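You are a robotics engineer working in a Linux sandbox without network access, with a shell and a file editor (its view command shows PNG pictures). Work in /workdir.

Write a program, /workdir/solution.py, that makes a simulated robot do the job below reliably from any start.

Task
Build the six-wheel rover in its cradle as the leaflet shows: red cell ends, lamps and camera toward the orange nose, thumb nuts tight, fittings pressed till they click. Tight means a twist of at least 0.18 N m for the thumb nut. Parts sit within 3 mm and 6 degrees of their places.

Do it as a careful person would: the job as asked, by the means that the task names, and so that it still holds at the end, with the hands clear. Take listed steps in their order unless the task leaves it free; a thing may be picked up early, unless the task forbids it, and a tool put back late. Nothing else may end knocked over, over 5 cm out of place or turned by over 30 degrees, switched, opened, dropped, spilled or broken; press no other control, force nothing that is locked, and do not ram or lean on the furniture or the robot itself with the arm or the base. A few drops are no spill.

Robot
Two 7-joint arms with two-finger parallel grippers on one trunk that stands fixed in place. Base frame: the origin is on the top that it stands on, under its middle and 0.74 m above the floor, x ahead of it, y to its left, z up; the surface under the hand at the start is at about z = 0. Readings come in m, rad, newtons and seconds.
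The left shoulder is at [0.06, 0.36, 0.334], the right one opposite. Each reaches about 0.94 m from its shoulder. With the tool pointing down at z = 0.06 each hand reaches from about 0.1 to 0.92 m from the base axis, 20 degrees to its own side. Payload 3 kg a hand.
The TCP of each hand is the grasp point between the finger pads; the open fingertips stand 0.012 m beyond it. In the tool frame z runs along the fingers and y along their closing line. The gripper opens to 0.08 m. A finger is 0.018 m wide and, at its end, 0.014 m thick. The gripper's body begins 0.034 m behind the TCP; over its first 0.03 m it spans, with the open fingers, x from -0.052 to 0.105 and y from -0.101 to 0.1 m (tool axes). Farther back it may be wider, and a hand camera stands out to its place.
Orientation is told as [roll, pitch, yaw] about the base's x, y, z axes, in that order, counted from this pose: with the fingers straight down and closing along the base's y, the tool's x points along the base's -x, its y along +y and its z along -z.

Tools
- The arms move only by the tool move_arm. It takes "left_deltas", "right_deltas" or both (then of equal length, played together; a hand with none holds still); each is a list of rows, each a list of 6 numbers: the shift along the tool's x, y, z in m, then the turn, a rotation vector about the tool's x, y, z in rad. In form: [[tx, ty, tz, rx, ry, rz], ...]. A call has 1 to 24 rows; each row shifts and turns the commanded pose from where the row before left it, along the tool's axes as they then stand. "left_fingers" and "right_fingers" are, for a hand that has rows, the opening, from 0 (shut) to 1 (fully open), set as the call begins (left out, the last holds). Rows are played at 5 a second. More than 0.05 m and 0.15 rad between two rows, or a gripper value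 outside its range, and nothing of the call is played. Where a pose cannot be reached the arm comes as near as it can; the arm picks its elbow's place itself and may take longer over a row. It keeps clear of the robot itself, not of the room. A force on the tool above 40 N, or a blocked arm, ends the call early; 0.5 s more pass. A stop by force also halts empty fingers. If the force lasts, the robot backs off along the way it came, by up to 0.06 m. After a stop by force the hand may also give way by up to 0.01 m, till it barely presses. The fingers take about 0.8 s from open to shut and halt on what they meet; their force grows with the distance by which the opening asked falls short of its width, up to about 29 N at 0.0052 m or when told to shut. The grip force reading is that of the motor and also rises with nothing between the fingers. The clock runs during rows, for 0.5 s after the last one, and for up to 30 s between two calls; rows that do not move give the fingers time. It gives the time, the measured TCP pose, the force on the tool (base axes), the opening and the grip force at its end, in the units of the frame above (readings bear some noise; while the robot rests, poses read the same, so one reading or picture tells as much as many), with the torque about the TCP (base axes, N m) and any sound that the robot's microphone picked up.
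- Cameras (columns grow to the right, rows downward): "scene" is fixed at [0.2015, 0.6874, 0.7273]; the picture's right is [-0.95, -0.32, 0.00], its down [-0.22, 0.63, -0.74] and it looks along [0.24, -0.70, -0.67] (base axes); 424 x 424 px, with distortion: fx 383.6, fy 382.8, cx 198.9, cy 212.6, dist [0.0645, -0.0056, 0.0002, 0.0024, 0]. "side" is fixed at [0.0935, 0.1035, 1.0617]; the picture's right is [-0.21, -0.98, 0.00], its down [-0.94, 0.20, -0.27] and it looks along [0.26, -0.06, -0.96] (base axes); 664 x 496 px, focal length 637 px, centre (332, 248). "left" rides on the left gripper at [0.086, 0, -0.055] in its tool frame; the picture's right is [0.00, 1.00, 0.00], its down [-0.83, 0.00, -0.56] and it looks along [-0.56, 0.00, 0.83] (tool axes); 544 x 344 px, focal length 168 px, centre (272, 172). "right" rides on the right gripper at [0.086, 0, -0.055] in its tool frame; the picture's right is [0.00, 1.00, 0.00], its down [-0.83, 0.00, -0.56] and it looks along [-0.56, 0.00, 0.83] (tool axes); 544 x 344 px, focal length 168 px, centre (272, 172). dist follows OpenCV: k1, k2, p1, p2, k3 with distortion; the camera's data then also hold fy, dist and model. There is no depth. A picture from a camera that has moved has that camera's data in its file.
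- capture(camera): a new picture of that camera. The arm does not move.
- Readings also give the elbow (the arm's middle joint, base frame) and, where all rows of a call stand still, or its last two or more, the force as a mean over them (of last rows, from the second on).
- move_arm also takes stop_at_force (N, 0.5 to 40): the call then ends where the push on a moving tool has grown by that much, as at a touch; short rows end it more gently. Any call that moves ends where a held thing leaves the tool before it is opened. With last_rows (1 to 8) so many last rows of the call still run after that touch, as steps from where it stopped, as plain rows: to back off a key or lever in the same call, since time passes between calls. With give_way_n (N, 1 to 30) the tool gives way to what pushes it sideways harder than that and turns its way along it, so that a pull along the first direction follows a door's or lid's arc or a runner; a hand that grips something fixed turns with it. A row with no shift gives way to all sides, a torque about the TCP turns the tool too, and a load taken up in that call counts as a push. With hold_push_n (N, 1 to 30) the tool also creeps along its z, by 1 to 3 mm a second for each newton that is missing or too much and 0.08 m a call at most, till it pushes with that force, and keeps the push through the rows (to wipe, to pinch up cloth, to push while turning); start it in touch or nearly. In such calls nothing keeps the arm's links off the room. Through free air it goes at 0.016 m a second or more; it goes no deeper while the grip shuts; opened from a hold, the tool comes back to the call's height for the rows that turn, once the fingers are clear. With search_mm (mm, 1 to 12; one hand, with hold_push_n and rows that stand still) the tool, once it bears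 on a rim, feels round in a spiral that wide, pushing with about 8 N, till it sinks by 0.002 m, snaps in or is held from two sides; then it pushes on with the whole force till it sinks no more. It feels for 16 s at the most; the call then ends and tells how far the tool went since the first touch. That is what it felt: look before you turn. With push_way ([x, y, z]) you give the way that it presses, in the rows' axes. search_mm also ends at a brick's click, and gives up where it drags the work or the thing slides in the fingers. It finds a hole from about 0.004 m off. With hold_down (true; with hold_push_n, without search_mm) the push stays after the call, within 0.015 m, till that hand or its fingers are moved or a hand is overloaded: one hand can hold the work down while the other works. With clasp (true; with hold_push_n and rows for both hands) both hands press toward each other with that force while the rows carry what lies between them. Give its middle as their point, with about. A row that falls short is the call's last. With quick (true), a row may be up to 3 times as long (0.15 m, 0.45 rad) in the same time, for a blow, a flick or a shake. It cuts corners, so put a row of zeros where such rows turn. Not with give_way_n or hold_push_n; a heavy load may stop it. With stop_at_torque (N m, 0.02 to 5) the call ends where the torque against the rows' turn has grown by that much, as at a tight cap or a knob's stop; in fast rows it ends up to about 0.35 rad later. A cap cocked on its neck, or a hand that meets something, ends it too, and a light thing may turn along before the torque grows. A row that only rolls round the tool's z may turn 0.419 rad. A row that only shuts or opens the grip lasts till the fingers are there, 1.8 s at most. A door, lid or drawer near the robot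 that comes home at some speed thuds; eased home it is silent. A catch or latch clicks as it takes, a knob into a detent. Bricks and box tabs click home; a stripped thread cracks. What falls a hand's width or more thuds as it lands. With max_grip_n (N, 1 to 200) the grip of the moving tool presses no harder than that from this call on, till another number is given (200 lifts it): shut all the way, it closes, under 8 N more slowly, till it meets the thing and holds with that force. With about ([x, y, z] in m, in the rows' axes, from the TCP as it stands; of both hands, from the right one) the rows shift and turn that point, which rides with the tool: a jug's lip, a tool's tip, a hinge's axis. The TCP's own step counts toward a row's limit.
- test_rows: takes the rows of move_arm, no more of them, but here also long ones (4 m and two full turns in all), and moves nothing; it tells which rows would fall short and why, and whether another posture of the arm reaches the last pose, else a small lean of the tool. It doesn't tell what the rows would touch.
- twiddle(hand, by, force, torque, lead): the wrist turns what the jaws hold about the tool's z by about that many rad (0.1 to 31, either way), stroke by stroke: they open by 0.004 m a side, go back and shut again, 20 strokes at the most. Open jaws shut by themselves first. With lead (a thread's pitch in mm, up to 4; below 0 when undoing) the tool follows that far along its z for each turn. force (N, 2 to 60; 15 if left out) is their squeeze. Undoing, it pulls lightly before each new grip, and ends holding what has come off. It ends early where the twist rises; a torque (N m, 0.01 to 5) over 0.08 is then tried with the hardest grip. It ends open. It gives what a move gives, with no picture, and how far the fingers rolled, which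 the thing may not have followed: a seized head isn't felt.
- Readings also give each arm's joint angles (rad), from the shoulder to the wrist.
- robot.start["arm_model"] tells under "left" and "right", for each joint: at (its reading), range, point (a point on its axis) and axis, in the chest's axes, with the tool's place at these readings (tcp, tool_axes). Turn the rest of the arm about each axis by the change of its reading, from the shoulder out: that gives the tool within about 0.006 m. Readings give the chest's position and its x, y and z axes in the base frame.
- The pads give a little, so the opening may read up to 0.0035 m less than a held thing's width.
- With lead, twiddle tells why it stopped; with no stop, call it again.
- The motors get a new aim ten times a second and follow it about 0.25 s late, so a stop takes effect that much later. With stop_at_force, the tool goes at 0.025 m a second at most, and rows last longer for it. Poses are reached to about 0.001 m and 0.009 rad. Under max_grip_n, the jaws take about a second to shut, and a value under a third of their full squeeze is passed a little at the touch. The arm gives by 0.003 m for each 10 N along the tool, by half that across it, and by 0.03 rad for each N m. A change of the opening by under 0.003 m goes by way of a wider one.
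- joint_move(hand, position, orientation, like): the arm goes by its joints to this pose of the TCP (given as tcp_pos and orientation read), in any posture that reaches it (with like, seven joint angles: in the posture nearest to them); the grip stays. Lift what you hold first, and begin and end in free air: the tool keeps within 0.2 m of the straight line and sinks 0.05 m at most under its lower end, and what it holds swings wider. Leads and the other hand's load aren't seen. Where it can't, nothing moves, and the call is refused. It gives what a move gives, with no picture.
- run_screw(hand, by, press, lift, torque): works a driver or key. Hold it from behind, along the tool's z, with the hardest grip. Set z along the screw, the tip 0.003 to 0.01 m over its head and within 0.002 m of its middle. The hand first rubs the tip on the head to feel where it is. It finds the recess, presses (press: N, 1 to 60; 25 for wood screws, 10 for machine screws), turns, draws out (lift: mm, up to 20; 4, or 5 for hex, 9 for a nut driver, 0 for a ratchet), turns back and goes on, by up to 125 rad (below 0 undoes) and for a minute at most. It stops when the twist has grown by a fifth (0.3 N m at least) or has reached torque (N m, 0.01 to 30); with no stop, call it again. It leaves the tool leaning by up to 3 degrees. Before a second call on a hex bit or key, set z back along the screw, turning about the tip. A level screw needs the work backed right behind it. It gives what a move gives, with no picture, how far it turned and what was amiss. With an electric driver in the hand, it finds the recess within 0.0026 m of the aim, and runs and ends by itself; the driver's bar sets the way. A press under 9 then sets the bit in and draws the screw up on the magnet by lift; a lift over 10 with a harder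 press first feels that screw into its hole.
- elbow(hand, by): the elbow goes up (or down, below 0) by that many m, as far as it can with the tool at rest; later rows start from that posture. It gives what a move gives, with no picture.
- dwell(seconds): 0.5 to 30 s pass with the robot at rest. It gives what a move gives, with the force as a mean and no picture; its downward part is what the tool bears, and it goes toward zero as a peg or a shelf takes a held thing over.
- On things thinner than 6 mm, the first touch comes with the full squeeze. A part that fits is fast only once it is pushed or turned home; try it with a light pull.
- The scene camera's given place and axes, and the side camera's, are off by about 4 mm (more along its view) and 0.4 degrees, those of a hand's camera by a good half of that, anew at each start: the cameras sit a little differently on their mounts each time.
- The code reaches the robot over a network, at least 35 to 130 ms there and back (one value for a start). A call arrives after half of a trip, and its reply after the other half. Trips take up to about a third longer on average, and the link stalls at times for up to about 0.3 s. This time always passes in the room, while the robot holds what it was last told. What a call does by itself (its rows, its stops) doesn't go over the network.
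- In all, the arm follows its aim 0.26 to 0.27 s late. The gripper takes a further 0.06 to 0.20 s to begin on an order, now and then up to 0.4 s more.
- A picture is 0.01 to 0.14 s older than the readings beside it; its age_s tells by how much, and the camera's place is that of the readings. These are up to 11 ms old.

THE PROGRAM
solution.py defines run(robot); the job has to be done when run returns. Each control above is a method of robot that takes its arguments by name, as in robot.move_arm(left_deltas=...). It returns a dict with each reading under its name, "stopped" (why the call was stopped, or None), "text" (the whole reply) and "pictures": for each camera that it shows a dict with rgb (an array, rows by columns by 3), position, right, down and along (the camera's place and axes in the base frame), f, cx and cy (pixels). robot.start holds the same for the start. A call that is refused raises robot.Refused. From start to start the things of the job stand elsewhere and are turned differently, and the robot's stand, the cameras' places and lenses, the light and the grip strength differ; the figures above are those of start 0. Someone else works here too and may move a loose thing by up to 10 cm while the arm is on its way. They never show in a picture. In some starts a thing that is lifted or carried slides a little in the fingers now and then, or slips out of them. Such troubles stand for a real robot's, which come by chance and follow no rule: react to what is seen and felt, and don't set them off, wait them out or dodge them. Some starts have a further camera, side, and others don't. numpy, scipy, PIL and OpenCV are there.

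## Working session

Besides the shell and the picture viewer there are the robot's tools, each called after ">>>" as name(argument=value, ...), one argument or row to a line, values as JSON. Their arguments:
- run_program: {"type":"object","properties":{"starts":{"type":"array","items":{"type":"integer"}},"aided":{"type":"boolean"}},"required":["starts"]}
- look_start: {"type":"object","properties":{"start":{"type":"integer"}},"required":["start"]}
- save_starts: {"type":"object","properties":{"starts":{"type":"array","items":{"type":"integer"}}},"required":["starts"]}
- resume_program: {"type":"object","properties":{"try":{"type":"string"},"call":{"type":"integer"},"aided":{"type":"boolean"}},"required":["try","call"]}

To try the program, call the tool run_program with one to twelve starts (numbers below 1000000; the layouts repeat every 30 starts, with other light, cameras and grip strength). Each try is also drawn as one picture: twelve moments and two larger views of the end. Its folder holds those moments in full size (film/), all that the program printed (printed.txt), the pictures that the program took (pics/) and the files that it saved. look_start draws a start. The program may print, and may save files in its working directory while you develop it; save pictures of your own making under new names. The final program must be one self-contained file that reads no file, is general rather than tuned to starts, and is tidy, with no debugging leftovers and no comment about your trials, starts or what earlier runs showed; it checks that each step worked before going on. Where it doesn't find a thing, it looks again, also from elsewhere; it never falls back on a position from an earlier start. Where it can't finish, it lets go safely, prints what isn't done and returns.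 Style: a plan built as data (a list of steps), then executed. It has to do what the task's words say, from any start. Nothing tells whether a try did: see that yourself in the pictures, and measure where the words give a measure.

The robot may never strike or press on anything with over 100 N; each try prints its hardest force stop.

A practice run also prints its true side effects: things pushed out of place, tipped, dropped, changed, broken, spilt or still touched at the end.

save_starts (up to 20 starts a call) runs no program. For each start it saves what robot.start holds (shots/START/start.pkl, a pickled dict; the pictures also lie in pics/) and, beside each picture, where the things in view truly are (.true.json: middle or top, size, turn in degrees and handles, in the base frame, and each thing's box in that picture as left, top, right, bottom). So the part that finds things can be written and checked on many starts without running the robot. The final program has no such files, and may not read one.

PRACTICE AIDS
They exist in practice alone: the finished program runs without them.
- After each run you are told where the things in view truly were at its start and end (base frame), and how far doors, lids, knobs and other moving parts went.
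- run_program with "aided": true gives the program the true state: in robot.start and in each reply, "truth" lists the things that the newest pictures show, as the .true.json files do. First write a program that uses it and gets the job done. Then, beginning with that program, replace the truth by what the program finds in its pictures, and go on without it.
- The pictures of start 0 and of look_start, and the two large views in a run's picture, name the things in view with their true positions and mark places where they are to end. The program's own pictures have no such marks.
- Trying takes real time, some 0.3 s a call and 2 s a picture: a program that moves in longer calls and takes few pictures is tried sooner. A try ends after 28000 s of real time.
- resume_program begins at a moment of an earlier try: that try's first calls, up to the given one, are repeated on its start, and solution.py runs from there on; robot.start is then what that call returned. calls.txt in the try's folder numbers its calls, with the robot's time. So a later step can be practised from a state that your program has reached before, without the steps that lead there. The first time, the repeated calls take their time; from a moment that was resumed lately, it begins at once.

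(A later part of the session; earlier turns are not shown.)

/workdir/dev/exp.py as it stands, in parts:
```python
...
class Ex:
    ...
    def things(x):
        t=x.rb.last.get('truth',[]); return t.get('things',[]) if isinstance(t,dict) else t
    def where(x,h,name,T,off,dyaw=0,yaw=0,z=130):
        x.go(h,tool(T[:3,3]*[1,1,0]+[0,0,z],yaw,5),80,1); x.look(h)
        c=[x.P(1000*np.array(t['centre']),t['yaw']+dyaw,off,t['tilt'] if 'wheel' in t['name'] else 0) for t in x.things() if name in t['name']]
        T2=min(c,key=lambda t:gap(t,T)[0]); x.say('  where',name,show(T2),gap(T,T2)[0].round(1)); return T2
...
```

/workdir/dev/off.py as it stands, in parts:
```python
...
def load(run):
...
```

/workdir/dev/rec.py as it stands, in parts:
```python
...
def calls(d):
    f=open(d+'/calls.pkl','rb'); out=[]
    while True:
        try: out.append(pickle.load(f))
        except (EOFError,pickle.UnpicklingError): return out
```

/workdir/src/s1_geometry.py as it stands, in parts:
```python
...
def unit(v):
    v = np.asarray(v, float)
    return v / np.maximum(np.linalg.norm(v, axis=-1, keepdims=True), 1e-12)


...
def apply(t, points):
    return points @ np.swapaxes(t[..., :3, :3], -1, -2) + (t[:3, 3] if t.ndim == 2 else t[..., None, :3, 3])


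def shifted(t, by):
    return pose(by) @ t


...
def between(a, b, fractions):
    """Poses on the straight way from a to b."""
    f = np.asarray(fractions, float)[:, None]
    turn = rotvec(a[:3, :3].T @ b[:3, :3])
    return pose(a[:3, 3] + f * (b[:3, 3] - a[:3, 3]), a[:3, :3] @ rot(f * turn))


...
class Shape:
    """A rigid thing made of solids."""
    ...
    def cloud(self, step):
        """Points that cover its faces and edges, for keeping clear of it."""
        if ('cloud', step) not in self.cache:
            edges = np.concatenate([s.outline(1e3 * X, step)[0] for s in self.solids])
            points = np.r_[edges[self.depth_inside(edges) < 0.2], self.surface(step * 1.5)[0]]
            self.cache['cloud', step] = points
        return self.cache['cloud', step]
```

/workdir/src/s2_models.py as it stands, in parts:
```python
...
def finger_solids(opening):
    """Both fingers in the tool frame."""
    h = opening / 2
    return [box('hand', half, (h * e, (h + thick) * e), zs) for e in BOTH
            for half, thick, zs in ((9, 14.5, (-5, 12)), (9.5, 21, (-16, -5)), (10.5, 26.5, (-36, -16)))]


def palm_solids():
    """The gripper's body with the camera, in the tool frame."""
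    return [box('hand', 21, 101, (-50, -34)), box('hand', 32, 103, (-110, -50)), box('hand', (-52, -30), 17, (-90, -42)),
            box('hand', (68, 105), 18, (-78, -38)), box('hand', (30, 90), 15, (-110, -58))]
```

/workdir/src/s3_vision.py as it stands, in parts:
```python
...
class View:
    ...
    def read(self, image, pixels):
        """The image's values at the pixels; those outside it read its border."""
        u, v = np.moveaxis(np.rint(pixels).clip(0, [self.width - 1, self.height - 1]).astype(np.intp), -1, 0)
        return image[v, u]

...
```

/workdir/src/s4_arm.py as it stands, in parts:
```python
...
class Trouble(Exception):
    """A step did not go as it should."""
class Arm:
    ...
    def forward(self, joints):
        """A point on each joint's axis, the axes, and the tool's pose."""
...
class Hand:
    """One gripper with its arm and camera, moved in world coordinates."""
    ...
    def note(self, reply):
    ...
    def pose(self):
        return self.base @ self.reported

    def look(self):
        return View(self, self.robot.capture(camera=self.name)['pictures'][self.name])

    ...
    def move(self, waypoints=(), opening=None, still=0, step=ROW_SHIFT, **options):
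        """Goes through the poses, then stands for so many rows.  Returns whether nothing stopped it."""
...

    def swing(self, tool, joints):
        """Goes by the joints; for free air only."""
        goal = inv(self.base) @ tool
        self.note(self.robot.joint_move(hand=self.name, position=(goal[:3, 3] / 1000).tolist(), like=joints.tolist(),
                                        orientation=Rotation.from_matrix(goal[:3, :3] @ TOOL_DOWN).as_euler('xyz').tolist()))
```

View /workdir/v/a.png

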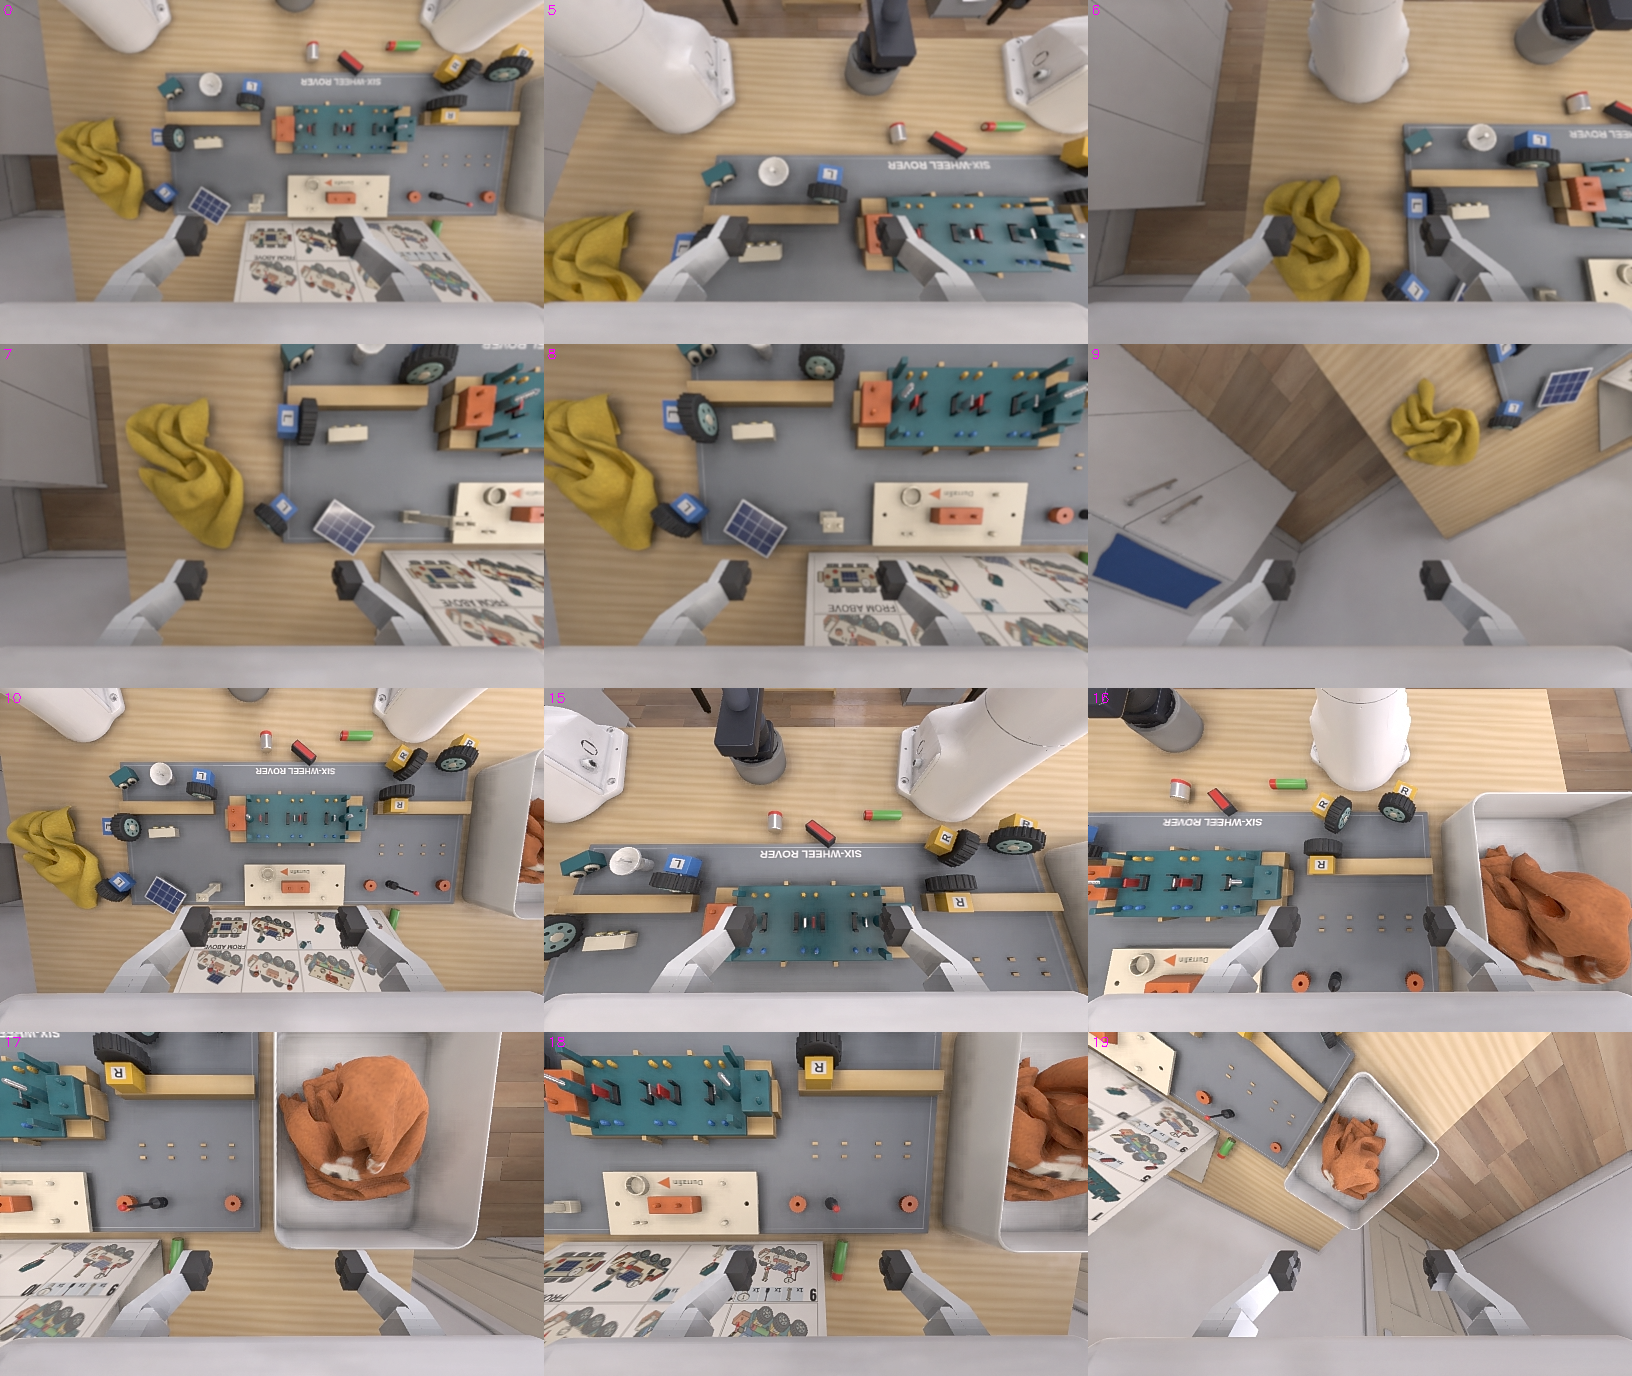

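```bash
cd /workdir; sed -n 1,60p runs/010_start11/log.txt | cut -c1-220; cat dev/mfit.py | head -120; cat dev/t9.py; sed -n 1,23p dev/t6.py; python3 - <<'E'
import pickle,numpy as np
np.set_printoptions(suppress=True,precision=3,linewidth=160)
s=pickle.load(open('/workdir/shots/11/start.pkl','rb'))
m=s['arm_model']['left']
for k in m: print(k,np.array(m[k]))
E
```

```text
#1 t=3.0 move_arm left=12 -> [199.8, 659.5, 378.6] F [0.2, -0.7, -0.4] op 80.0 
  go err [1.5 0. ] dq [ 0.47 -0.06 -0.39 -0.01 -0.28  0.04  0.27]
#2 t=5.4 move_arm right=9 -> [389.1, 51.4, 300.1] F [-1.1, 0.2, -0.5] op 80.2 
  go err [1.67 0.  ] dq [-0.28  0.01  0.31  0.   -0.05 -0.01  0.04]
#3 pic 0 right
#4 t=7.6 move_arm right=7 -> [381.1, 19.6, 135.7] F [-0.6, 0.6, -0.4] op 80.2 
  go err [1.36 0.01] dq [-0.24  0.01  0.25  0.01 -0.1  -0.04  0.07]
#5 pic 1 right
#6 t=11.4 move_arm right=15 -> [349.4, 29.4, 134.1] F [-0.1, 0.6, 0.2] op 80.2 
  go err [1.24 0.  ] dq [-0.22 -0.04  0.21  0.01 -0.11 -0.03  0.08]
#7 pic 2 right
#8 t=15.0 move_arm right=14 -> [371.0, 89.7, 134.8] F [-0.4, -0.2, -0.1] op 80.2 
  go err [1.06 0.  ] dq [ 0.36  0.02 -0.35 -0.    0.21  0.   -0.15]
#9 pic 3 right
#10 t=18.4 move_arm right=14 -> [350.2, 70.6, 134.9] F [-0.3, 0.5, -0.4] op 80.2 
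  go err [0.64 0.  ] dq [ 0.13  0.   -0.13 -0.    0.05 -0.   -0.04]
#11 pic 4 right
calib right 0.7616113741332396 [-0.1  -0.9  -1.71 -0.   -0.   -0.  ] [-0.37 -1.73  2.78  0.    0.    0.  ]
#12 t=22.2 move_arm right=14 -> [549.7, -349.5, 112.9] F [0.0, 0.1, -0.1] op 80.2 
  go err [0.86 0.01] dq [ 0.62  0.05 -0.58 -0.01  0.33  0.02 -0.24]
#13 pic 5 right
#14 t=24.3 move_arm right=6 -> [522.0, -350.0, 89.1] F [0.6, 0.0, 0.0] op 80.2 
  go err [0.63 0.01] dq [-0.27  0.01  0.33 -0.01  0.26 -0.01 -0.25]
#15 pic 6 right
#16 t=27.2 move_arm right=11 -> [546.5, -375.5, 88.7] F [1.0, 0.3, -0.2] op 80.2 
  go err [0.68 0.  ] dq [-0.96  0.21  0.84  0.09 -0.92 -0.24  0.65]
#17 pic 7 right
#18 t=32.3 move_arm right=21 -> [550.5, -322.3, 88.5] F [-0.4, -0.2, 0.9] op 80.2 
  go err [0.94 0.01] dq [-0.28 -0.05  0.26 -0.02 -0.19  0.07  0.13]
#19 pic 8 right
#20 t=33.3 move_arm right=2 -> [549.4, -323.0, 148.3] F [-0.1, -0.8, -0.6] op 80.2 
#21 t=36.8 move_arm right=14 -> [586.8, -268.2, 108.3] F [-0.4, -0.7, 0.8] op 80.2 
  go err [1.45 0.  ] dq [-0.  0.  0. -0. -0. -0. -0.]
#22 pic 9 right
no ik [318.  182.8  75. ] [180.  35. -90.] 0 -35
#23 t=40.5 move_arm right=14 -> [542.8, -230.7, 78.4] F [-0.1, 0.3, 0.4] op 80.2 
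  go err [0.5  0.01] dq [-0.18 -0.11  0.13 -0.03 -0.33  0.07  0.24]
#24 pic 10 right
#25 t=45.2 move_arm right=20 -> [536.1, -301.5, 78.5] F [-1.3, 0.2, 0.8] op 80.2 
  go err [0.75 0.  ] dq [-0.68  0.1   0.68 -0.02 -0.06 -0.22 -0.08]
#26 pic 11 right
#27 t=46.4 move_arm right=2 -> [536.3, -300.3, 138.6] F [-1.0, -0.1, 0.1] op 80.2 
#28 t=49.7 move_arm right=13 -> [379.1, -160.3, 113.4] F [-1.1, 0.5, 0.0] op 80.2 
  go err [1.47 0.01] dq [-0.61  0.02  0.59  0.01 -0.08 -0.01  0.05]
#29 pic 12 right
#30 t=53.7 move_arm right=14 -> [358.3, -135.3, 113.2] F [0.3, -0.5, -1.3] op 80.2 
  go err [0.8  0.01] dq [-0.01  0.1  -0.03  0.01 -0.23 -0.02  0.16]
#31 pic 13 right
#32 t=54.8 move_arm right=2 -> [358.3, -134.9, 173.7] F [0.4, -0.9, 0.3] op 80.2 
#33 t=58.2 move_arm right=14 -> [268.4, -4.1, 107.4] F [1.0, -0.6, 0.4] op 80.2 
  go err [1.63 0.01] dq [-0.95  0.1   0.91  0.01 -0.31 -0.05  0.22]
#34 pic 14 right
#35 t=63.8 move_arm right=24 -> [261.2, -0.2, 109.2] F [0.1, 0.1, 0.4] op 80.2 
#36 t=67.4 move_arm right=15 -> [249.6, 5.6, 109.8] F [-0.9, 0.2, 0.0] op 80.2 
  go err [1.45 0.01] dq [-0.52  0.64  0.43 -0.1  -0.87  0.46  0.58]
#37 pic 15 right
#38 t=73.0 move_arm right=24 -> [241.9, -29.2, 108.9] F [-0.2, -0.4, -0.1] op 80.2 
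#39 t=74.6 move_arm right=5 -> [248.5, -13.0, 109.1] F [0.1, -0.5, 0.3] op 80.2 
  go err [1.31 0.01] dq [-1.24  0.07  1.18 -0.   -0.3   0.01  0.22]
#40 pic 16 right
"""dimension fitting on recorded pictures (development only)"""
import sys; sys.path[:0]=['/workdir/src','/workdir/tools']
from s1_geometry import *
import s1_geometry as G
import crop, pickle
def campose(p):
    return pose(np.array(p['position'])*1000,Rotation.from_matrix(np.stack([p['right'],p['down'],p['along']],1)).as_matrix())
F,CX,CY=167.6,271.5,171.5
def pix(C,P):
    q=apply(inv(C),P); z=np.maximum(q[...,2:],1e-3); return q[...,:2]/z*F+[CX,CY],q[...,2]
def rays(C,uv): return unit(np.c_[(uv-[CX,CY])/F,np.ones(len(uv))])@C[:3,:3].T
def gripmask(uv,opening=80):
    u=np.abs(uv[:,0]-272); v=uv[:,1]
    return (u<266)&(v>4)&(v<312)&~((v>218)&(u>56)&(u<105+np.maximum(v-235,0)*1.0)&(u>56+(v-270)*1.0))
def visible(shape,C,step,mask=gripmask,off=1.5):
    eye=C[:3,3]; P,T,own=shape.outline(eye,step)
    uv,z=pix(C,P); k=np.nonzero((z>20)&mask(uv))[0]
    if not len(k): return k,None,None
    t=unit(pix(C,P[k]+0.1*T[k])[0]-uv[k]); n=np.c_[-t[:,1],t[:,0]]
    D=np.linalg.norm(P[k]-eye,axis=1)
    d0,_,_=shape.cast(eye,unit(P[k]-eye))
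    ok=d0>D-0.8
    k,n,D=k[ok],n[ok],D[ok]
    da,ia,na=shape.cast(eye,rays(C,uv[k]+off*n)); db,ib,nb=shape.cast(eye,rays(C,uv[k]-off*n))
    d2,i2,n2=shape.cast(eye,rays(C,uv[k]+2.5*n)); d3,i3,n3=shape.cast(eye,rays(C,uv[k]-2.5*n))
    col=np.array([s.colour for s in shape.solids]+['none'])
    diff=(col[ia]!=col[ib]); shade=((na*nb).sum(1)<0.5)
    ok=((ia==own[k])|(ib==own[k]))&(diff|shade)&(col[i2]==col[ia])&(col[i3]==col[ib])
    return k[ok],n[ok],diff[ok]
GAM=[2.2]
def search(img,uv,n,R,thr=5):
    s=np.arange(-R-1.5,R+1.6,0.5); t=np.c_[n[:,1],-n[:,0]]
    prof=0
    for tau in (-0.8,0,0.8):
        g=(uv[:,None]+s[None,:,None]*n[:,None]+tau*t[:,None]).astype(np.float32)
        prof=prof+cv2.remap(img,g[...,0],g[...,1],cv2.INTER_CUBIC)/3
    prof=np.clip(prof,1,255); ref=prof.mean((1,2),keepdims=True); prof=ref*(prof/ref)**GAM[0]/GAM[0]
    m=np.linalg.norm(prof[:,4:]-prof[:,:-4],axis=2); s=s[2:-2]
    pk=(m[:,1:-1]>m[:,2:])&(m[:,1:-1]>=m[:,:-2])
    sc=pk*m[:,1:-1]**0.7*np.exp(-0.5*(s[1:-1]/(0.6*R))**2)
    j=sc.argmax(1)+1; i=np.arange(len(j)); a,b,c=m[i,j-1],m[i,j],m[i,j+1]
    return s[j]+0.25*(a-c)/np.minimum(a-2*b+c,-1e-6),(sc.max(1)>0)*np.clip((b-thr)/25,0,1)
class Frozen:
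    """keeps the sample counts of one outline call for the perturbed ones"""
    def __init__(s): s.log=[]; s.i=None
    def __call__(s,x):
        if s.i is None: s.log.append(round(x)); return s.log[-1]
        s.i+=1; return s.log[s.i-1]
def fit(build,par,free,inst,S,corr,Rs=(3,2,2,1.5,1.5),step=3,fitcam=False,prior=2.0,show=True,dof=None):
    """inst: list of dict(T, views, [mask]); par: dict; corr: dict cam->4x4"""
    cams=list(corr); np_=len(free); ni=len(inst); N=np_+6*ni+6*len(cams); p0=np.array([par[k] for k in free],float)
    for R in Rs:
        shape=Shape(build(par)); pert=[build({**par,k:par[k]+0.01}) for k in free]
        chg=[[j for j,(a,b) in enumerate(zip(shape.solids,q)) if a.sharp and not(np.allclose(a.place,b.place,atol=1e-9,rtol=0) and np.allclose(a.size,b.size,atol=1e-9,rtol=0))] for q in pert]
        Js=[]; res=[]
        for ii,I in enumerate(inst):
            for v in I['views']:
                sh=S[v]; C=campose(sh['pic'])@corr[sh['cam']]; T=I['T'] if 'Tv' not in I else I['Tv'][v]@I['T']; Cl=inv(T)@C; eye=Cl[:3,3]
                k,n,diff=visible(shape,Cl,step,sh.get('mask',gripmask))
                if len(k)<3: continue
                P,_,own=shape.outline(eye,step); uv,z=pix(Cl,P[k])
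                img=sh.setdefault('f32',sh['pic']['rgb'].astype(np.float32))
                e,w=search(img,uv,n,R); w=w*np.where(diff,1,0.5)
                q=apply(inv(Cl),P[k]); gq=np.c_[n*F/z[:,None],-(n*q[:,:2]).sum(1)*F/z**2]; gl=gq@Cl[:3,:3].T
                J=np.zeros((len(k),N))
                for a in range(np_):
                    dP=np.zeros_like(P)
                    for j in chg[a]:
                        fz=Frozen(); G.round=fz; A=shape.solids[j].outline(eye,step)[0]; fz.i=0; B=pert[a][j].outline(eye,step)[0]; del G.round
                        if len(A)==len(B): dP[own==j]=(B-A)/0.01
                    J[:,a]=(gl*dP[k]).sum(1)
                J[:,np_+6*ii:np_+6*ii+6]=np.c_[gl,np.cross(P[k],gl)]
                if fitcam: c=np_+6*ni+6*cams.index(sh['cam']); J[:,c:c+6]=-np.c_[gq,np.cross(q,gq)]
                Js.append(J); res.append(np.c_[e,w])
        d=np.r_[np.full(np_,1/prior**2),np.concatenate([I.get('stiff',[.01,.01,.01,10,10,10]) for I in inst]),np.tile([.01,.01,.01,100,100,100],len(cams))]
        J=np.concatenate(Js); res=np.concatenate(res); e,w0=res.T.copy(); x=np.zeros(N)
        for sc in (0.8,0.6,0.4,0.3,0.3,0.3):
            w=w0/(1+((e-J@x)/(sc*R))**2)**2; H=J.T@(J*w[:,None])/0.25; g=J.T@(w*e)/0.25
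            g[:np_]-=(np.array([par[k] for k in free])-p0)/prior**2
            x=np.linalg.solve(H+np.diag(d),g)
        res[:,1]=w; sd=np.sqrt(np.diag(np.linalg.inv(H+np.diag(d))))
        for a,k in enumerate(free): par[k]+=x[a]
        for ii,I in enumerate(inst): I['T']=I['T']@twist(x[np_+6*ii:np_+6*ii+6])
        for a,c in enumerate(cams): corr[c]=corr[c]@twist(x[np_+6*ni+6*a:][:6])
    if show:
        print('rms %.2f n %d good %.2f'%(np.sqrt((res[:,0]**2*res[:,1]).sum()/res[:,1].sum()),len(res),((np.abs(res[:,0])<0.7)&(res[:,1]>0)).mean()))
        print(' '.join(f'{k}={par[k]:.2f}'+(f'(±{sd[a]:.1f})' if sd[a]>0.15 else '') for a,k in enumerate(free)))
        for I in inst: print('  T',I['T'][:3,3].round(1),(Rotation.from_matrix(I['T'][:3,:3]).as_euler('xyz')/DEG).round(2))
        if fitcam:
            for c in cams: x=untwist(corr[c]); print('  ',c,x[:3].round(2),(x[3:]/DEG).round(3))
def overlay(S,corr,shape,T,v,centre,half,n=300,step=1.0):
    sh=S[v]; C=campose(sh['pic'])@corr[sh['cam']]
    p=dict(sh['pic'],position=C[:3,3]/1000,right=C[:3,0],down=C[:3,1],along=C[:3,2],cx=CX,cy=CY)
    im,cam=crop.virt(p,apply(T,np.array(centre,float))/1000,half/1000,n)
    Cl=inv(T)@C; eye=Cl[:3,3]; P,_,_=shape.outline(eye,step)
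    P=P[shape.cast(eye,unit(P-eye))[0]>np.linalg.norm(P-eye,axis=1)-0.8]
    uv=np.round(crop.proj(cam,apply(T,P)/1000)).astype(int); uv=uv[(uv>=0).all(1)&(uv<n).all(1)]
    im[uv[:,1],uv[:,0]]=(255,255,0)
    cv2.putText(im,str(v),(3,14),0,0.5,(255,0,255),1)
    return im
def near(S,c,maxd=260):
    out=[]
    for i,s in enumerate(S):
        C=campose(s['pic']); uv,z=pix(C,np.array([c],float))
        if z[0]>30 and gripmask(uv)[0] and np.linalg.norm(C[:3,3]-c)<maxd: out.append(i)
    return out
def save(rows,name='a'):
    W=max(sum(i.shape[1] for i in r) for r in rows)
    cv2.imwrite(f'/workdir/v/{name}.png',np.vstack([np.pad(np.hstack(r),((0,0),(0,W-sum(i.shape[1] for i in r)),(0,0))) for r in rows])[:,:,::-1])
class D(dict):
    __getattr__=dict.__getitem__
from t6 import *
from scipy.optimize import least_squares
hands,V=replay('010'); S=asS(V); corr={'c':pose()}
def unz(i,c,half,px,n=300):
    C=V[i].camera; c=np.array(c,float); d=unit(c-C[:3,3]); Dd=np.linalg.norm(c-C[:3,3]); up=Z if abs(d[2])<0.97 else Y
    r=unit(np.cross(d,up)); dn=np.cross(d,r); g=(np.array(px)-(n-1)/2)/(n/2)*half
    return C[:3,3],unit(c+g[0]*r+g[1]*dn-C[:3,3])
def tri(c,half,obs):
    L=[unz(i,c,half,p) for i,p in obs.items()]; A=sum(np.eye(3)-np.outer(d,d) for o,d in L); b=sum((np.eye(3)-np.outer(d,d))@o for o,d in L); return np.linalg.solve(A,b)
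top=tri((398,212,22),32,{5:(142,120),6:(143,62),7:(110,57),9:(187,116)}); print('feed',top)
rim=tri((398,212,22),32,{5:(143,152),6:(143,112),7:(110,103),9:(187,143)}); print('rim',rim)
c1=tri((318,215,15),55,{9:(58,265),6:(2,105)}); c2=tri((318,215,15),55,{9:(281,198),6:(243,150),11:(197,155)}); c3=tri((318,215,15),55,{9:(28,131),10:(52,180)}); print(c1,c2,c3)
def dish(p): p=D(p); return [rod('white',p.r,(0,p.h)),rod('a',p.r2,(p.h,p.h2)),rod('white',(p.r3,p.r35),(p.h2,p.h25)),rod('white',(p.r35,p.r4),(p.h25,p.h3)),rod('white',p.r4,(p.h3,p.h4)),rod('b',p.r5,(p.h4,p.h5)),rod('c',p.r6,(p.h5,p.h6))]
def panel(p): p=D(p); return [box('black',p.bx,p.by,(0,p.bh)),box('white',p.x,p.y,(p.bh,p.h)),box('navy',p.nx,p.ny,(p.h,p.h+.05))]
def can(p): p=D(p); return [rod('steel',p.r,(0,p.h)),rod('red',p.r2,(p.h,p.h2))]
def lamp(p): p=D(p); return [box('cream',p.x,p.y,(0,p.h))]+[s for y in(-p.ly,0,p.ly) for s in (rod('steel',p.r,(p.x,p.l),(y,p.lz),0),rod('yellow',p.r2,(p.l,p.l2),(y,p.lz),0))]
flat=[.01,.01,100,1e7,1e7,10]; rnd=[.01,.01,100,1e7,1e7,1e7]
ex=unit(c2-c1); ez=unit(np.cross(ex,c3-c1)); Tp=pose((c2+c3)/2,np.c_[ex,np.cross(ez,ex),ez])@pose((0,0,-18))
J=[(dish,dict(r=9,h=18,r2=4.5,h2=24,r3=6,r35=15,h25=27,r4=21,h3=31,h4=33,r5=1.3,h5=top[2]-2,r6=3,h6=top[2]+.5),pose((rim[0],rim[1],-0.5)),(5,6,7,8,9),rnd,30),
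 (panel,dict(bx=22,by=11,bh=11,x=38,y=29,h=18,nx=36,ny=27),Tp,(5,6,7,9,10,11),None,55),
 (can,dict(r=11.5,h=26,r2=12.4,h2=33),pose((209,14,10)),(12,13,1,3),rnd,25),
 (lamp,dict(x=9,y=28,h=18,ly=18,lz=9,r=4.5,l=11.5,r2=5,l2=13.5),pose((54,-98,10),rot(-25*DEG*Z)),(14,15,16,2,4),flat,35)]
rows=[]
for b,par,T,vs,st,half in J:
    inst=[dict(T=T,views=vs,**({'stiff':st} if st else {}))]
    mfit.fit(b,par,[],inst,S,corr,Rs=(5,4,3,2),show=False,step=1.5)
    mfit.fit(b,par,list(par),inst,S,corr,Rs=(4,3,3,2,2,1.5,1.5),step=1.5)
    B=Body(Shape(b(par)),inst[0]['T']); rows.append([zoom(V[i],apply(B.place,B.shape.centres.mean(0)*[0,0,0.8]),half,280,[B]) for i in vs[:5]])
save(rows)
from off import *
import mfit
from mfit import D
def asS(V):
    return [dict(cam='c',pic=dict(rgb=v.rgb.astype(np.uint8),position=v.camera[:3,3]/1000,right=v.camera[:3,0],down=v.camera[:3,1],along=v.camera[:3,2],f=v.focal,cx=271.5,cy=171.5),mask=(lambda uv,v=v: v.read(v.free,uv))) for v in V]
if __name__=='__main__':
    VV=[]
    for r in (11,20,9,22,27,14):
        n,hands,V=load(f'008_start{r}'); calib(hands,V,show=False); VV+=V
    S=asS(VV); corr={'c':pose()}; allv=list(range(len(S))); fixed=[1e6]*3+[1e9]*3
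    def leaf(p): p=D(p); return [box('paper',(p.x0,p.x1),(0,p.l),(-1,0))]
    par=dict(x0=-210,x1=210,l=297); inst=[dict(T=pose((0,208,8),rot(60*DEG*X)),views=allv,stiff=[1e6,.01,.01,10,1e9,1e9])]
    mfit.fit(leaf,par,list(par),inst,S,corr,Rs=(6,6,4,4,3,3,2,2,1.5),step=8,prior=20)
    Bl=Body(Shape(leaf(par)),inst[0]['T'])
    def rail(p): p=D(p); return [box('wood',(e*p.x0,e*p.x1),(p.y0,p.y1),(p.m,p.h)) for e in BOTH]+[box('mat',p.mx,(p.m0,p.m1),(0,p.m))]
    par=dict(x0=175,x1=375,y0=-38,y1=-12,h=27,m=10,mx=378,m0=-125,m1=190); inst=[dict(T=pose(),views=allv,stiff=fixed)]
    mfit.fit(rail,par,list(par),inst,S,corr,Rs=(4,4,3,3,2,2,1.5),step=8,prior=5)
    Br=Body(Shape(rail(par)),pose())
    def bin_(p): p=D(p); return [box('bin',(p.x1-p.w,p.x1),(p.y0+40,p.y1-40),(p.h-2,p.h)),box('bin',(p.x0,p.x0+p.w),(p.y0+40,p.y1-40),(p.h-2,p.h)),box('bin',(p.x0+40,p.x1-40),(p.y0,p.y0+p.w),(p.h-2,p.h)),box('bin',(p.x0+40,p.x1-40),(p.y1-p.w,p.y1),(p.h-2,p.h))]
    par=dict(x0=-645,x1=-406,y0=-115,y1=182,h=100,w=3); inst=[dict(T=pose(),views=allv,stiff=fixed)]
    mfit.fit(bin_,par,[k for k in par if k!='w'],inst,S,corr,Rs=(8,8,8,6,6,4,4,3,3,2,2,1.5),step=8,prior=20)
    Bb=Body(Shape(bin_(par)),pose())
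    grid([over(VV[i],[Bl,Br,Bb],1,4) for i in (3,4,8,12,16,17,18,19,36)],3)
at [-0.013 -0.072  0.004  2.219  0.     0.994 -0.01 ]
range [[-2.862  2.862]
 [-1.728  1.728]
 [-2.862  2.862]
 [ 0.105  3.037]
 [-2.862  2.862]
 [-0.576  3.124]
 [-3.648  2.077]]
point [[0.06  0.36  0.   ]
 [0.06  0.36  0.   ]
 [0.037 0.36  0.315]
 [0.12  0.36  0.321]
 [0.486 0.364 0.181]
 [0.486 0.364 0.181]
 [0.575 0.365 0.074]]
axis [[ 0.     0.    -1.   ]
 [-0.013  1.     0.   ]
 [ 0.072  0.001 -0.997]
 [-0.009  1.     0.   ]
 [-0.838 -0.008  0.545]
 [-0.009  1.     0.   ]
 [ 0.     0.     1.   ]]
slides [False False False False False False False]
tcp [ 0.575  0.365 -0.026]
tool_axes [[-1.  0.  0.]
 [ 0.  1.  0.]
 [ 0.  0. -1.]]
```

```bash
cd /workdir; cat > src/s5_room.py <<'E'
from s4_arm import *  # SECTION

# ======================================================================================
# Keeping clear of things.
# ======================================================================================

LIMB_RADIUS = 75.0
FINGER_POINTS = Shape(finger_solids(0)[:3]).cloud(3.5)
FINGER_POINTS, FINGER_SIDES = (np.r_[FINGER_POINTS, FINGER_POINTS * [1, -1, 1]], np.repeat([Y, -Y], len(FINGER_POINTS), 0))
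PALM_POINTS = Shape(palm_solids()).cloud(8)
PALM_POINTS = PALM_POINTS[(PALM_POINTS[:, 2] > -85) | (np.abs(PALM_POINTS[:, 1]) > 95)]


def finger_points(inner, outer):
    """Points on all that the fingers sweep between two openings (numbers, or one pair for each pose)."""
    inner, outer = (np.asarray(opening, float)[..., None] for opening in (inner, outer))
    return FINGER_POINTS + np.where(np.abs(FINGER_POINTS[:, 1]) < 0.5, inner, outer)[..., None] / 2 * FINGER_SIDES


class Relief:
    """The height of the highest thing over each cell of the table."""
    CORNER, SIZE = np.array([-750, -480]), np.array([1500, 980])

    def __init__(self, heights=None, cell=1):
        self.heights, self.cell = np.zeros(self.SIZE, np.float32) if heights is None else heights, cell

    def with_bodies(self, bodies):
        heights = self.heights.copy()
        for body in bodies:
            normals = body.shape.normals @ body.place[:3, :3].T
            offsets = body.shape.offsets + normals @ (body.place[:3, 3] - np.r_[self.CORNER, 0])
            corners = apply(body.place, body.shape.corners)[..., :2] - self.CORNER
            for solid, planes, corner in zip(body.shape.solids, np.dstack([normals, offsets]).astype(np.float32), corners):
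                (i0, j0), (i1, j1) = np.array([corner.min(0), corner.max(0) + 1]).clip(0, self.SIZE).astype(int)
                xs, ys = np.arange(i0, i1, dtype=np.float32)[:, None] + 0.5, np.arange(j0, j1, dtype=np.float32) + 0.5
                top, bottom = np.inf, -np.inf
                for a, b, c, d in planes[:None if solid.is_round else 6]:
                    z = (d - a * xs - b * ys) / (c if abs(c) > 1e-4 else 1e-4)
                    top, bottom = (np.minimum(top, z), bottom) if c >= -1e-4 else (top, np.maximum(bottom, z))
                np.maximum(heights[i0:i1, j0:j1], np.where(top > bottom, top, 0), out=heights[i0:i1, j0:j1])
        return Relief(heights)

    def grown(self, aside, up):
        """With everything made wider and higher by so many mm; narrower if aside is below 0."""
        change = cv2.dilate if aside > 0 else cv2.erode
        return Relief(change(self.heights, np.ones((2 * abs(aside) + 1,) * 2, np.uint8)) + np.float32(up))

    def for_balls(self, radius, cell=10):
        """How low the middle of a ball may come."""
        coarse = self.grown(cell // 2, 0).heights[cell // 2::cell, cell // 2::cell]
        reach = cell * np.arange(-int(radius // cell), int(radius // cell) + 1)
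        cap = radius ** 2 - reach[:, None] ** 2 - reach ** 2
        return Relief(ndimage.grey_dilation(coarse, footprint=cap > 0, structure=np.sqrt(cap.clip(0)), mode='nearest'), cell)

    def at(self, points):
        i, j = (((points[..., k] - self.CORNER[k]) / self.cell).astype(np.intp) for k in range(2))
        return self.heights[i.clip(0, self.heights.shape[0] - 1), j.clip(0, self.heights.shape[1] - 1)]

    def clearance(self, poses, points):
        """For each pose, how far the lowest of the points that ride on it stays above the relief."""
        out = [np.zeros(0)]
        for k in range(0, len(poses), 200):
            placed = apply(poses[k:k + 200], points if points.ndim == 2 else points[k:k + 200])
            out.append((placed[..., 2] - self.at(placed)).min(-1))
        return np.concatenate(out)

    def settled(self, poses, points):
        """The poses, raised or lowered till the points rest on the relief."""
        return pose(-self.clearance(poses, points)[:, None] * Z) @ poses


class Room:
    """The free space that a relief leaves to the robot."""

    def __init__(self, relief, robot_bodies):
        self.limbs = relief.for_balls(LIMB_RADIUS)
        relief = relief.with_bodies(robot_bodies)
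        self.tight, self.easy, self.wide = relief.grown(1, 0.8), relief.grown(4, 2.5), relief.grown(14, 14)

    def limb_clearance(self, hand, joints):
        points = apply(hand.base, hand.arm.forward(joints)[0])
        elbow, wrist, flange = points[:, 3], points[:, 4], points[:, 6]
        knuckle = flange - 107 * (hand.base @ hand.arm.forward(joints)[2])[:, :3, 2]
        balls = np.stack([elbow + f * (wrist - elbow) for f in (0, 0.3, 0.55, 0.8, 1)] + [knuckle], 1)
        return (balls[..., 2] - self.limbs.at(balls)).min(1)

    def hand_cost(self, tools, widths, play=2.5):
        """How cramped the hand is at these poses and on its way there, with the fingers about things of these
        widths; infinite where it would touch something."""
        left = np.arange(len(tools))
        for back in (0, 22, 45):
            for relief, of_fingers in ((self.tight, True), (self.easy, False)):
                points = finger_points(widths[left], widths[left] + 2 * play) if of_fingers else PALM_POINTS
                left = left[relief.clearance(tools[left] @ pose(-back * Z), points) > 0]
        cost = np.full(len(tools), np.inf)
        fingers = self.easy.clearance(tools[left], finger_points(widths[left], widths[left] + 2 * play))
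        cost[left] = 0.3 * (-fingers / 6).clip(0, 1) + 0.3 * (-self.wide.clearance(tools[left], PALM_POINTS) / 20).clip(0, 1)
        return cost
E
cat > src/s6_motion.py <<'E'
from s5_room import *  # SECTION

# ======================================================================================
# Getting about.
# ======================================================================================

SIGHT_LINE = unit([0, -0.2, 1])     # in the camera's frame: well clear of the fingers


def tool_pose(p, yaw=0.0, pitch=0.0):
    """A tool that points down with its camera toward the robot, then pitched and turned by so many degrees."""
    return pose(p, rot(Z * (90 + yaw) * DEG) @ rot(Y * pitch * DEG) @ TOOL_DOWN)


class Mover:
    """Takes the hands through the free air, one at a time while the other waits aside."""

    def __init__(self, robot, hands, scene):
        self.robot, self.hands, self.scene = robot, hands, scene
        self.parked, self.barred = set(), []

    def park(self, hand):
        if hand not in self.parked:
            side = np.sign(hand.arm.points[0, 1])
            self.travel(hand, hand.base @ pose((200, 660 * side, 380), rot(side * Z) @ TOOL_DOWN), alone=False)
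            self.parked.add(hand)

    def travel(self, hand, goal, joints=None, alone=True):
        """Takes the hand to the goal, over all that stands between."""
        if alone:
            for other in self.hands:
                if other is not hand:
                    self.park(other)
        room, points = self.scene.room(hand.load), hand.points()
        if joints is None:
            joints = hand.reach(goal[None])[0][0]
        direct = (gap(hand.pose, goal)[0] < 130 and np.abs(joints - hand.joints).max() < 0.5
                  and room.easy.clearance(between(hand.pose, goal, np.linspace(0, 1, 14)), points).min() > 0)
        if not direct:
            start, end = (shifted(t, Z * max(0, 3 - room.wide.clearance(t[None], points)[0])) for t in (hand.pose, goal))
            if gap(start, hand.pose)[0] > 2:
                self.glide(hand, start)
            for via in self.route(hand, room, points, hand.joints, hand.reach(end[None], joints)[0][0]):
                self.swing(hand, via, goal)
        self.parked.discard(hand)
        if gap(hand.pose, goal)[0] > 4:
            self.glide(hand, goal)

    def glide(self, hand, goal, **options):
        """A short straight move that has to arrive."""
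        if not hand.move([goal], **options):
            raise Trouble(f'the {hand.name} hand was stopped: {hand.stopped}')
        if np.any(np.array(gap(hand.pose, goal)) > (4, 0.04)):
            self.barred.append((hand, goal))
            raise Trouble(f'the {hand.name} hand fell short of its goal')

    def swing(self, hand, joints, goal, halvings=2):
        try:
            hand.swing(joints)
        except self.robot.Refused as refusal:
            if not halvings:
                self.barred.append((hand, goal))
                raise Trouble(f'the {hand.name} arm cannot get there: {refusal}') from None
            self.swing(hand, (hand.joints + joints) / 2, goal, halvings - 1)
            self.swing(hand, joints, goal, halvings - 1)
        self.parked.discard(hand)
        if hand.stopped:
            raise Trouble(f'the {hand.name} hand was stopped: {hand.stopped}')

    def route(self, hand, room, points, first, last, depth=3):
        """Postures to pass through so that neither the hand, its load nor the arm comes near anything."""
        path = np.linspace(first, last, 25)
        tools = hand.base @ hand.arm.forward(path)[2]
        lack = -np.minimum(room.wide.clearance(tools, points) + 6, room.limb_clearance(hand, path) + 10)
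        if lack[1:-1].max() <= 0:
            return [last]
        if not depth:
            raise Trouble(f'there is no free way for the {hand.name} hand')
        k = int(np.clip(lack.argmax(), 5, 19))
        via = hand.reach(shifted(tools[k], Z * min(lack.max() + 25, 220))[None], path[k])[0][0]
        return self.route(hand, room, points, first, via, depth - 1) + self.route(hand, room, points, via, last, depth - 1)

    def posture_cost(self, hand, room, tools):
        """How awkward each pose is for the arm (infinite if it cannot take it), and the joint angles for it."""
        cost, joints = np.full(len(tools), np.inf), np.zeros((len(tools), 7))
        local = inv(hand.base) @ tools
        stretch = np.linalg.norm(local[:, :3, 3] - 207 * local[:, :3, 2] - hand.arm.points[0], axis=1)
        near = np.nonzero((stretch > 240) & (stretch < 810))[0]
        if len(near):
            joints[near], reached = hand.reach(tools[near])
            near = near[reached & (room.limb_clearance(hand, joints[near]) > 0)]
            cost[near] = 0.8 * (1 - hand.arm.room(joints[near]) / 0.35).clip(0) ** 2 + self.crowding(local[near])
        for barred_hand, barred in self.barred:
            if barred_hand is hand:
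                shift, turn = gap(barred, tools)
                cost += 3 * np.exp(-(shift / 90) ** 2 - (turn / 0.4) ** 2)
        return cost, joints

    def crowding(self, tools):
        """A cost for hand poses (base frame) that come close to the arms' feet or the pole between them."""
        balls = apply(tools, np.array([[0, 0, 0], [0, 0, -70], [0, 70, -70], [0, -70, -70], [86, 0, -55], [0, 0, -200.0]]))
        radii = np.array([20, 62, 45, 45, 30, 62])
        columns = [(hand.arm.points[0, :2], 100) for hand in self.hands] + [(np.zeros(2), 65)]
        spare = np.min([(np.linalg.norm(balls[..., :2] - at, axis=2) - radii - r).min(1) for at, r in columns], 0)
        return 0.5 * (1 - spare / 20).clip(0) ** 2

    def look_at(self, point, distance, hands, seen_from=(), slant=0.0):
        """A picture of the point from about that distance and slant, from another side than those given."""
        ways = np.array([tool_pose((0, 0, 0), yaw, pitch) for yaw in range(0, 360, 30) for pitch in (-40, -20, 0, 23, 45)])
        options = []
        for hand in hands:
            room, cameras = self.scene.room(hand.load), ways @ hand.mount
            sights = np.tile(cameras[:, :3, :3] @ SIGHT_LINE, (2, 1))
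            lengths = np.repeat([distance, 1.35 * distance], len(ways))
            tools = pose(point - lengths[:, None] * sights - np.tile(cameras[:, :3, 3], (2, 1))) @ np.tile(ways, (2, 1, 1))
            cost, joints = self.posture_cost(hand, room, tools)
            cost[room.wide.clearance(tools, hand.points()) < 0] = np.inf
            on_the_way = point - np.linspace(12, distance, 40)[:, None, None] * sights
            cost += 1.5 * (on_the_way[..., 2] < self.scene.room(None, near=point).tight.at(on_the_way)).any(0)
            cost += 0.4 * (lengths > distance) + 1.5 * (np.arccos(-sights[:, 2].clip(-1, 1)) - slant * DEG) ** 2
            cost += 0.12 * np.abs(joints - hand.joints).max(1) + 0.3 * (hand in self.parked)
            for eye in seen_from:
                cost += 1.5 * np.exp(-(np.linalg.norm(sights - unit(point - eye), axis=1) / 0.5) ** 2)
            options += [(c, hand, t, q) for c, t, q in zip(cost, tools, joints) if np.isfinite(c)]
        if not options:
            raise Trouble('no camera can be brought to look there')
        _, hand, tool, joints = min(options, key=lambda option: option[0])
        self.travel(hand, tool, joints)
        return self.scene.add_view(hand.look())
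E
python3 - <<'E'
import re
s=open('/workdir/src/s4_arm.py').read()
s=s.replace('''    def swing(self, tool, joints):
        """Goes by the joints; for free air only."""
        goal = inv(self.base) @ tool
''','''    def swing(self, joints):
        """Goes by the joints; for free air only."""
        goal = self.arm.forward(joints[None])[2][0]
''')
open('/workdir/src/s4_arm.py','w').write(s)
E
cat > dev/t21.py <<'E'
from off import *
from s4_arm import *
from rec import calls
C=calls('/workdir/runs/015_start11'); 
class Rb: start=calls('/workdir/runs/010_start11')[0][2]
H={h:Hand(Rb,h) for h in('left','right')}
for run in('011','012','013','015','016'):
  for name,kw,r in calls(f'/workdir/runs/{run}_start11')[1:]:
    if name=='joint_move' and not isinstance(r,str):
        h=H[kw['hand']]; h.note(r); F=h.arm.forward(h.joints[None])[2][0]
        print(run,h.name,(F-h.reported)[:3,3].round(1),gap(F,h.reported)[1].round(4),'goal err',(h.reported[:3,3]-1000*np.array(kw['position'])).round(1),(h.joints-kw['like']).round(2))
E
cd dev; python3 t21.py | awk 'NR%3==0' | head -24
```

```text
(no output)
```

```bash
cd /workdir/dev; python3 t21.py | head; grep -c joint_move ../runs/01*/log.txt; sed -i "s/('011','012','013','015','016')/('017','018','014')/" t21.py;  python3 t21.py | head -30
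```

```text
../runs/010_start11/log.txt:0
../runs/011_start11/log.txt:0
../runs/012_start11/log.txt:0
../runs/013_start11/log.txt:0
../runs/014_start11/log.txt:0
../runs/015_start11/log.txt:0
../runs/016_start11/log.txt:0
../runs/017_start11/log.txt:0
../runs/018_start11/log.txt:8
../runs/019_start11/log.txt:0
018 left [-0.3  0.4 -0.3] 0.0016 goal err [ 0.  -0.4  0.3] [ 0.01 -0.   -0.01  0.   -0.01  0.    0.01]
018 left [0.3 0.2 0. ] 0.0013 goal err [0.3 0.1 0.5] [ 0.04 -0.   -0.04 -0.   -0.   -0.    0.  ]
018 left [-0.2  0.3 -0.5] 0.001 goal err [-0.2 -0.6  0. ] [-0.01  0.    0.01 -0.    0.01  0.   -0.01]
018 left [ 0.4 -0.3  0.7] 0.0021 goal err [-0.2  0.1 -0.2] [-0.02 -0.    0.02  0.    0.01 -0.   -0.  ]
018 left [-0.2  0.2 -0.6] 0.002 goal err [0.1 0.  0. ] [ 0.04 -0.   -0.04  0.   -0.03 -0.    0.03]
018 left [ 0.3 -0.  -0.2] 0.0016 goal err [-0.2 -0.5 -0.2] [-0.02  0.    0.02 -0.    0.    0.   -0.  ]
018 left [0.5 0.2 0.4] 0.0017 goal err [-0.2  0.3 -0.5] [ 0.03 -0.   -0.03  0.   -0.02 -0.    0.02]
018 right [ 0.6 -0.  -0.2] 0.0008 goal err [ 0.5  0.2 -0.3] [-0.2   0.    0.2  -0.    0.    0.   -0.01]
```

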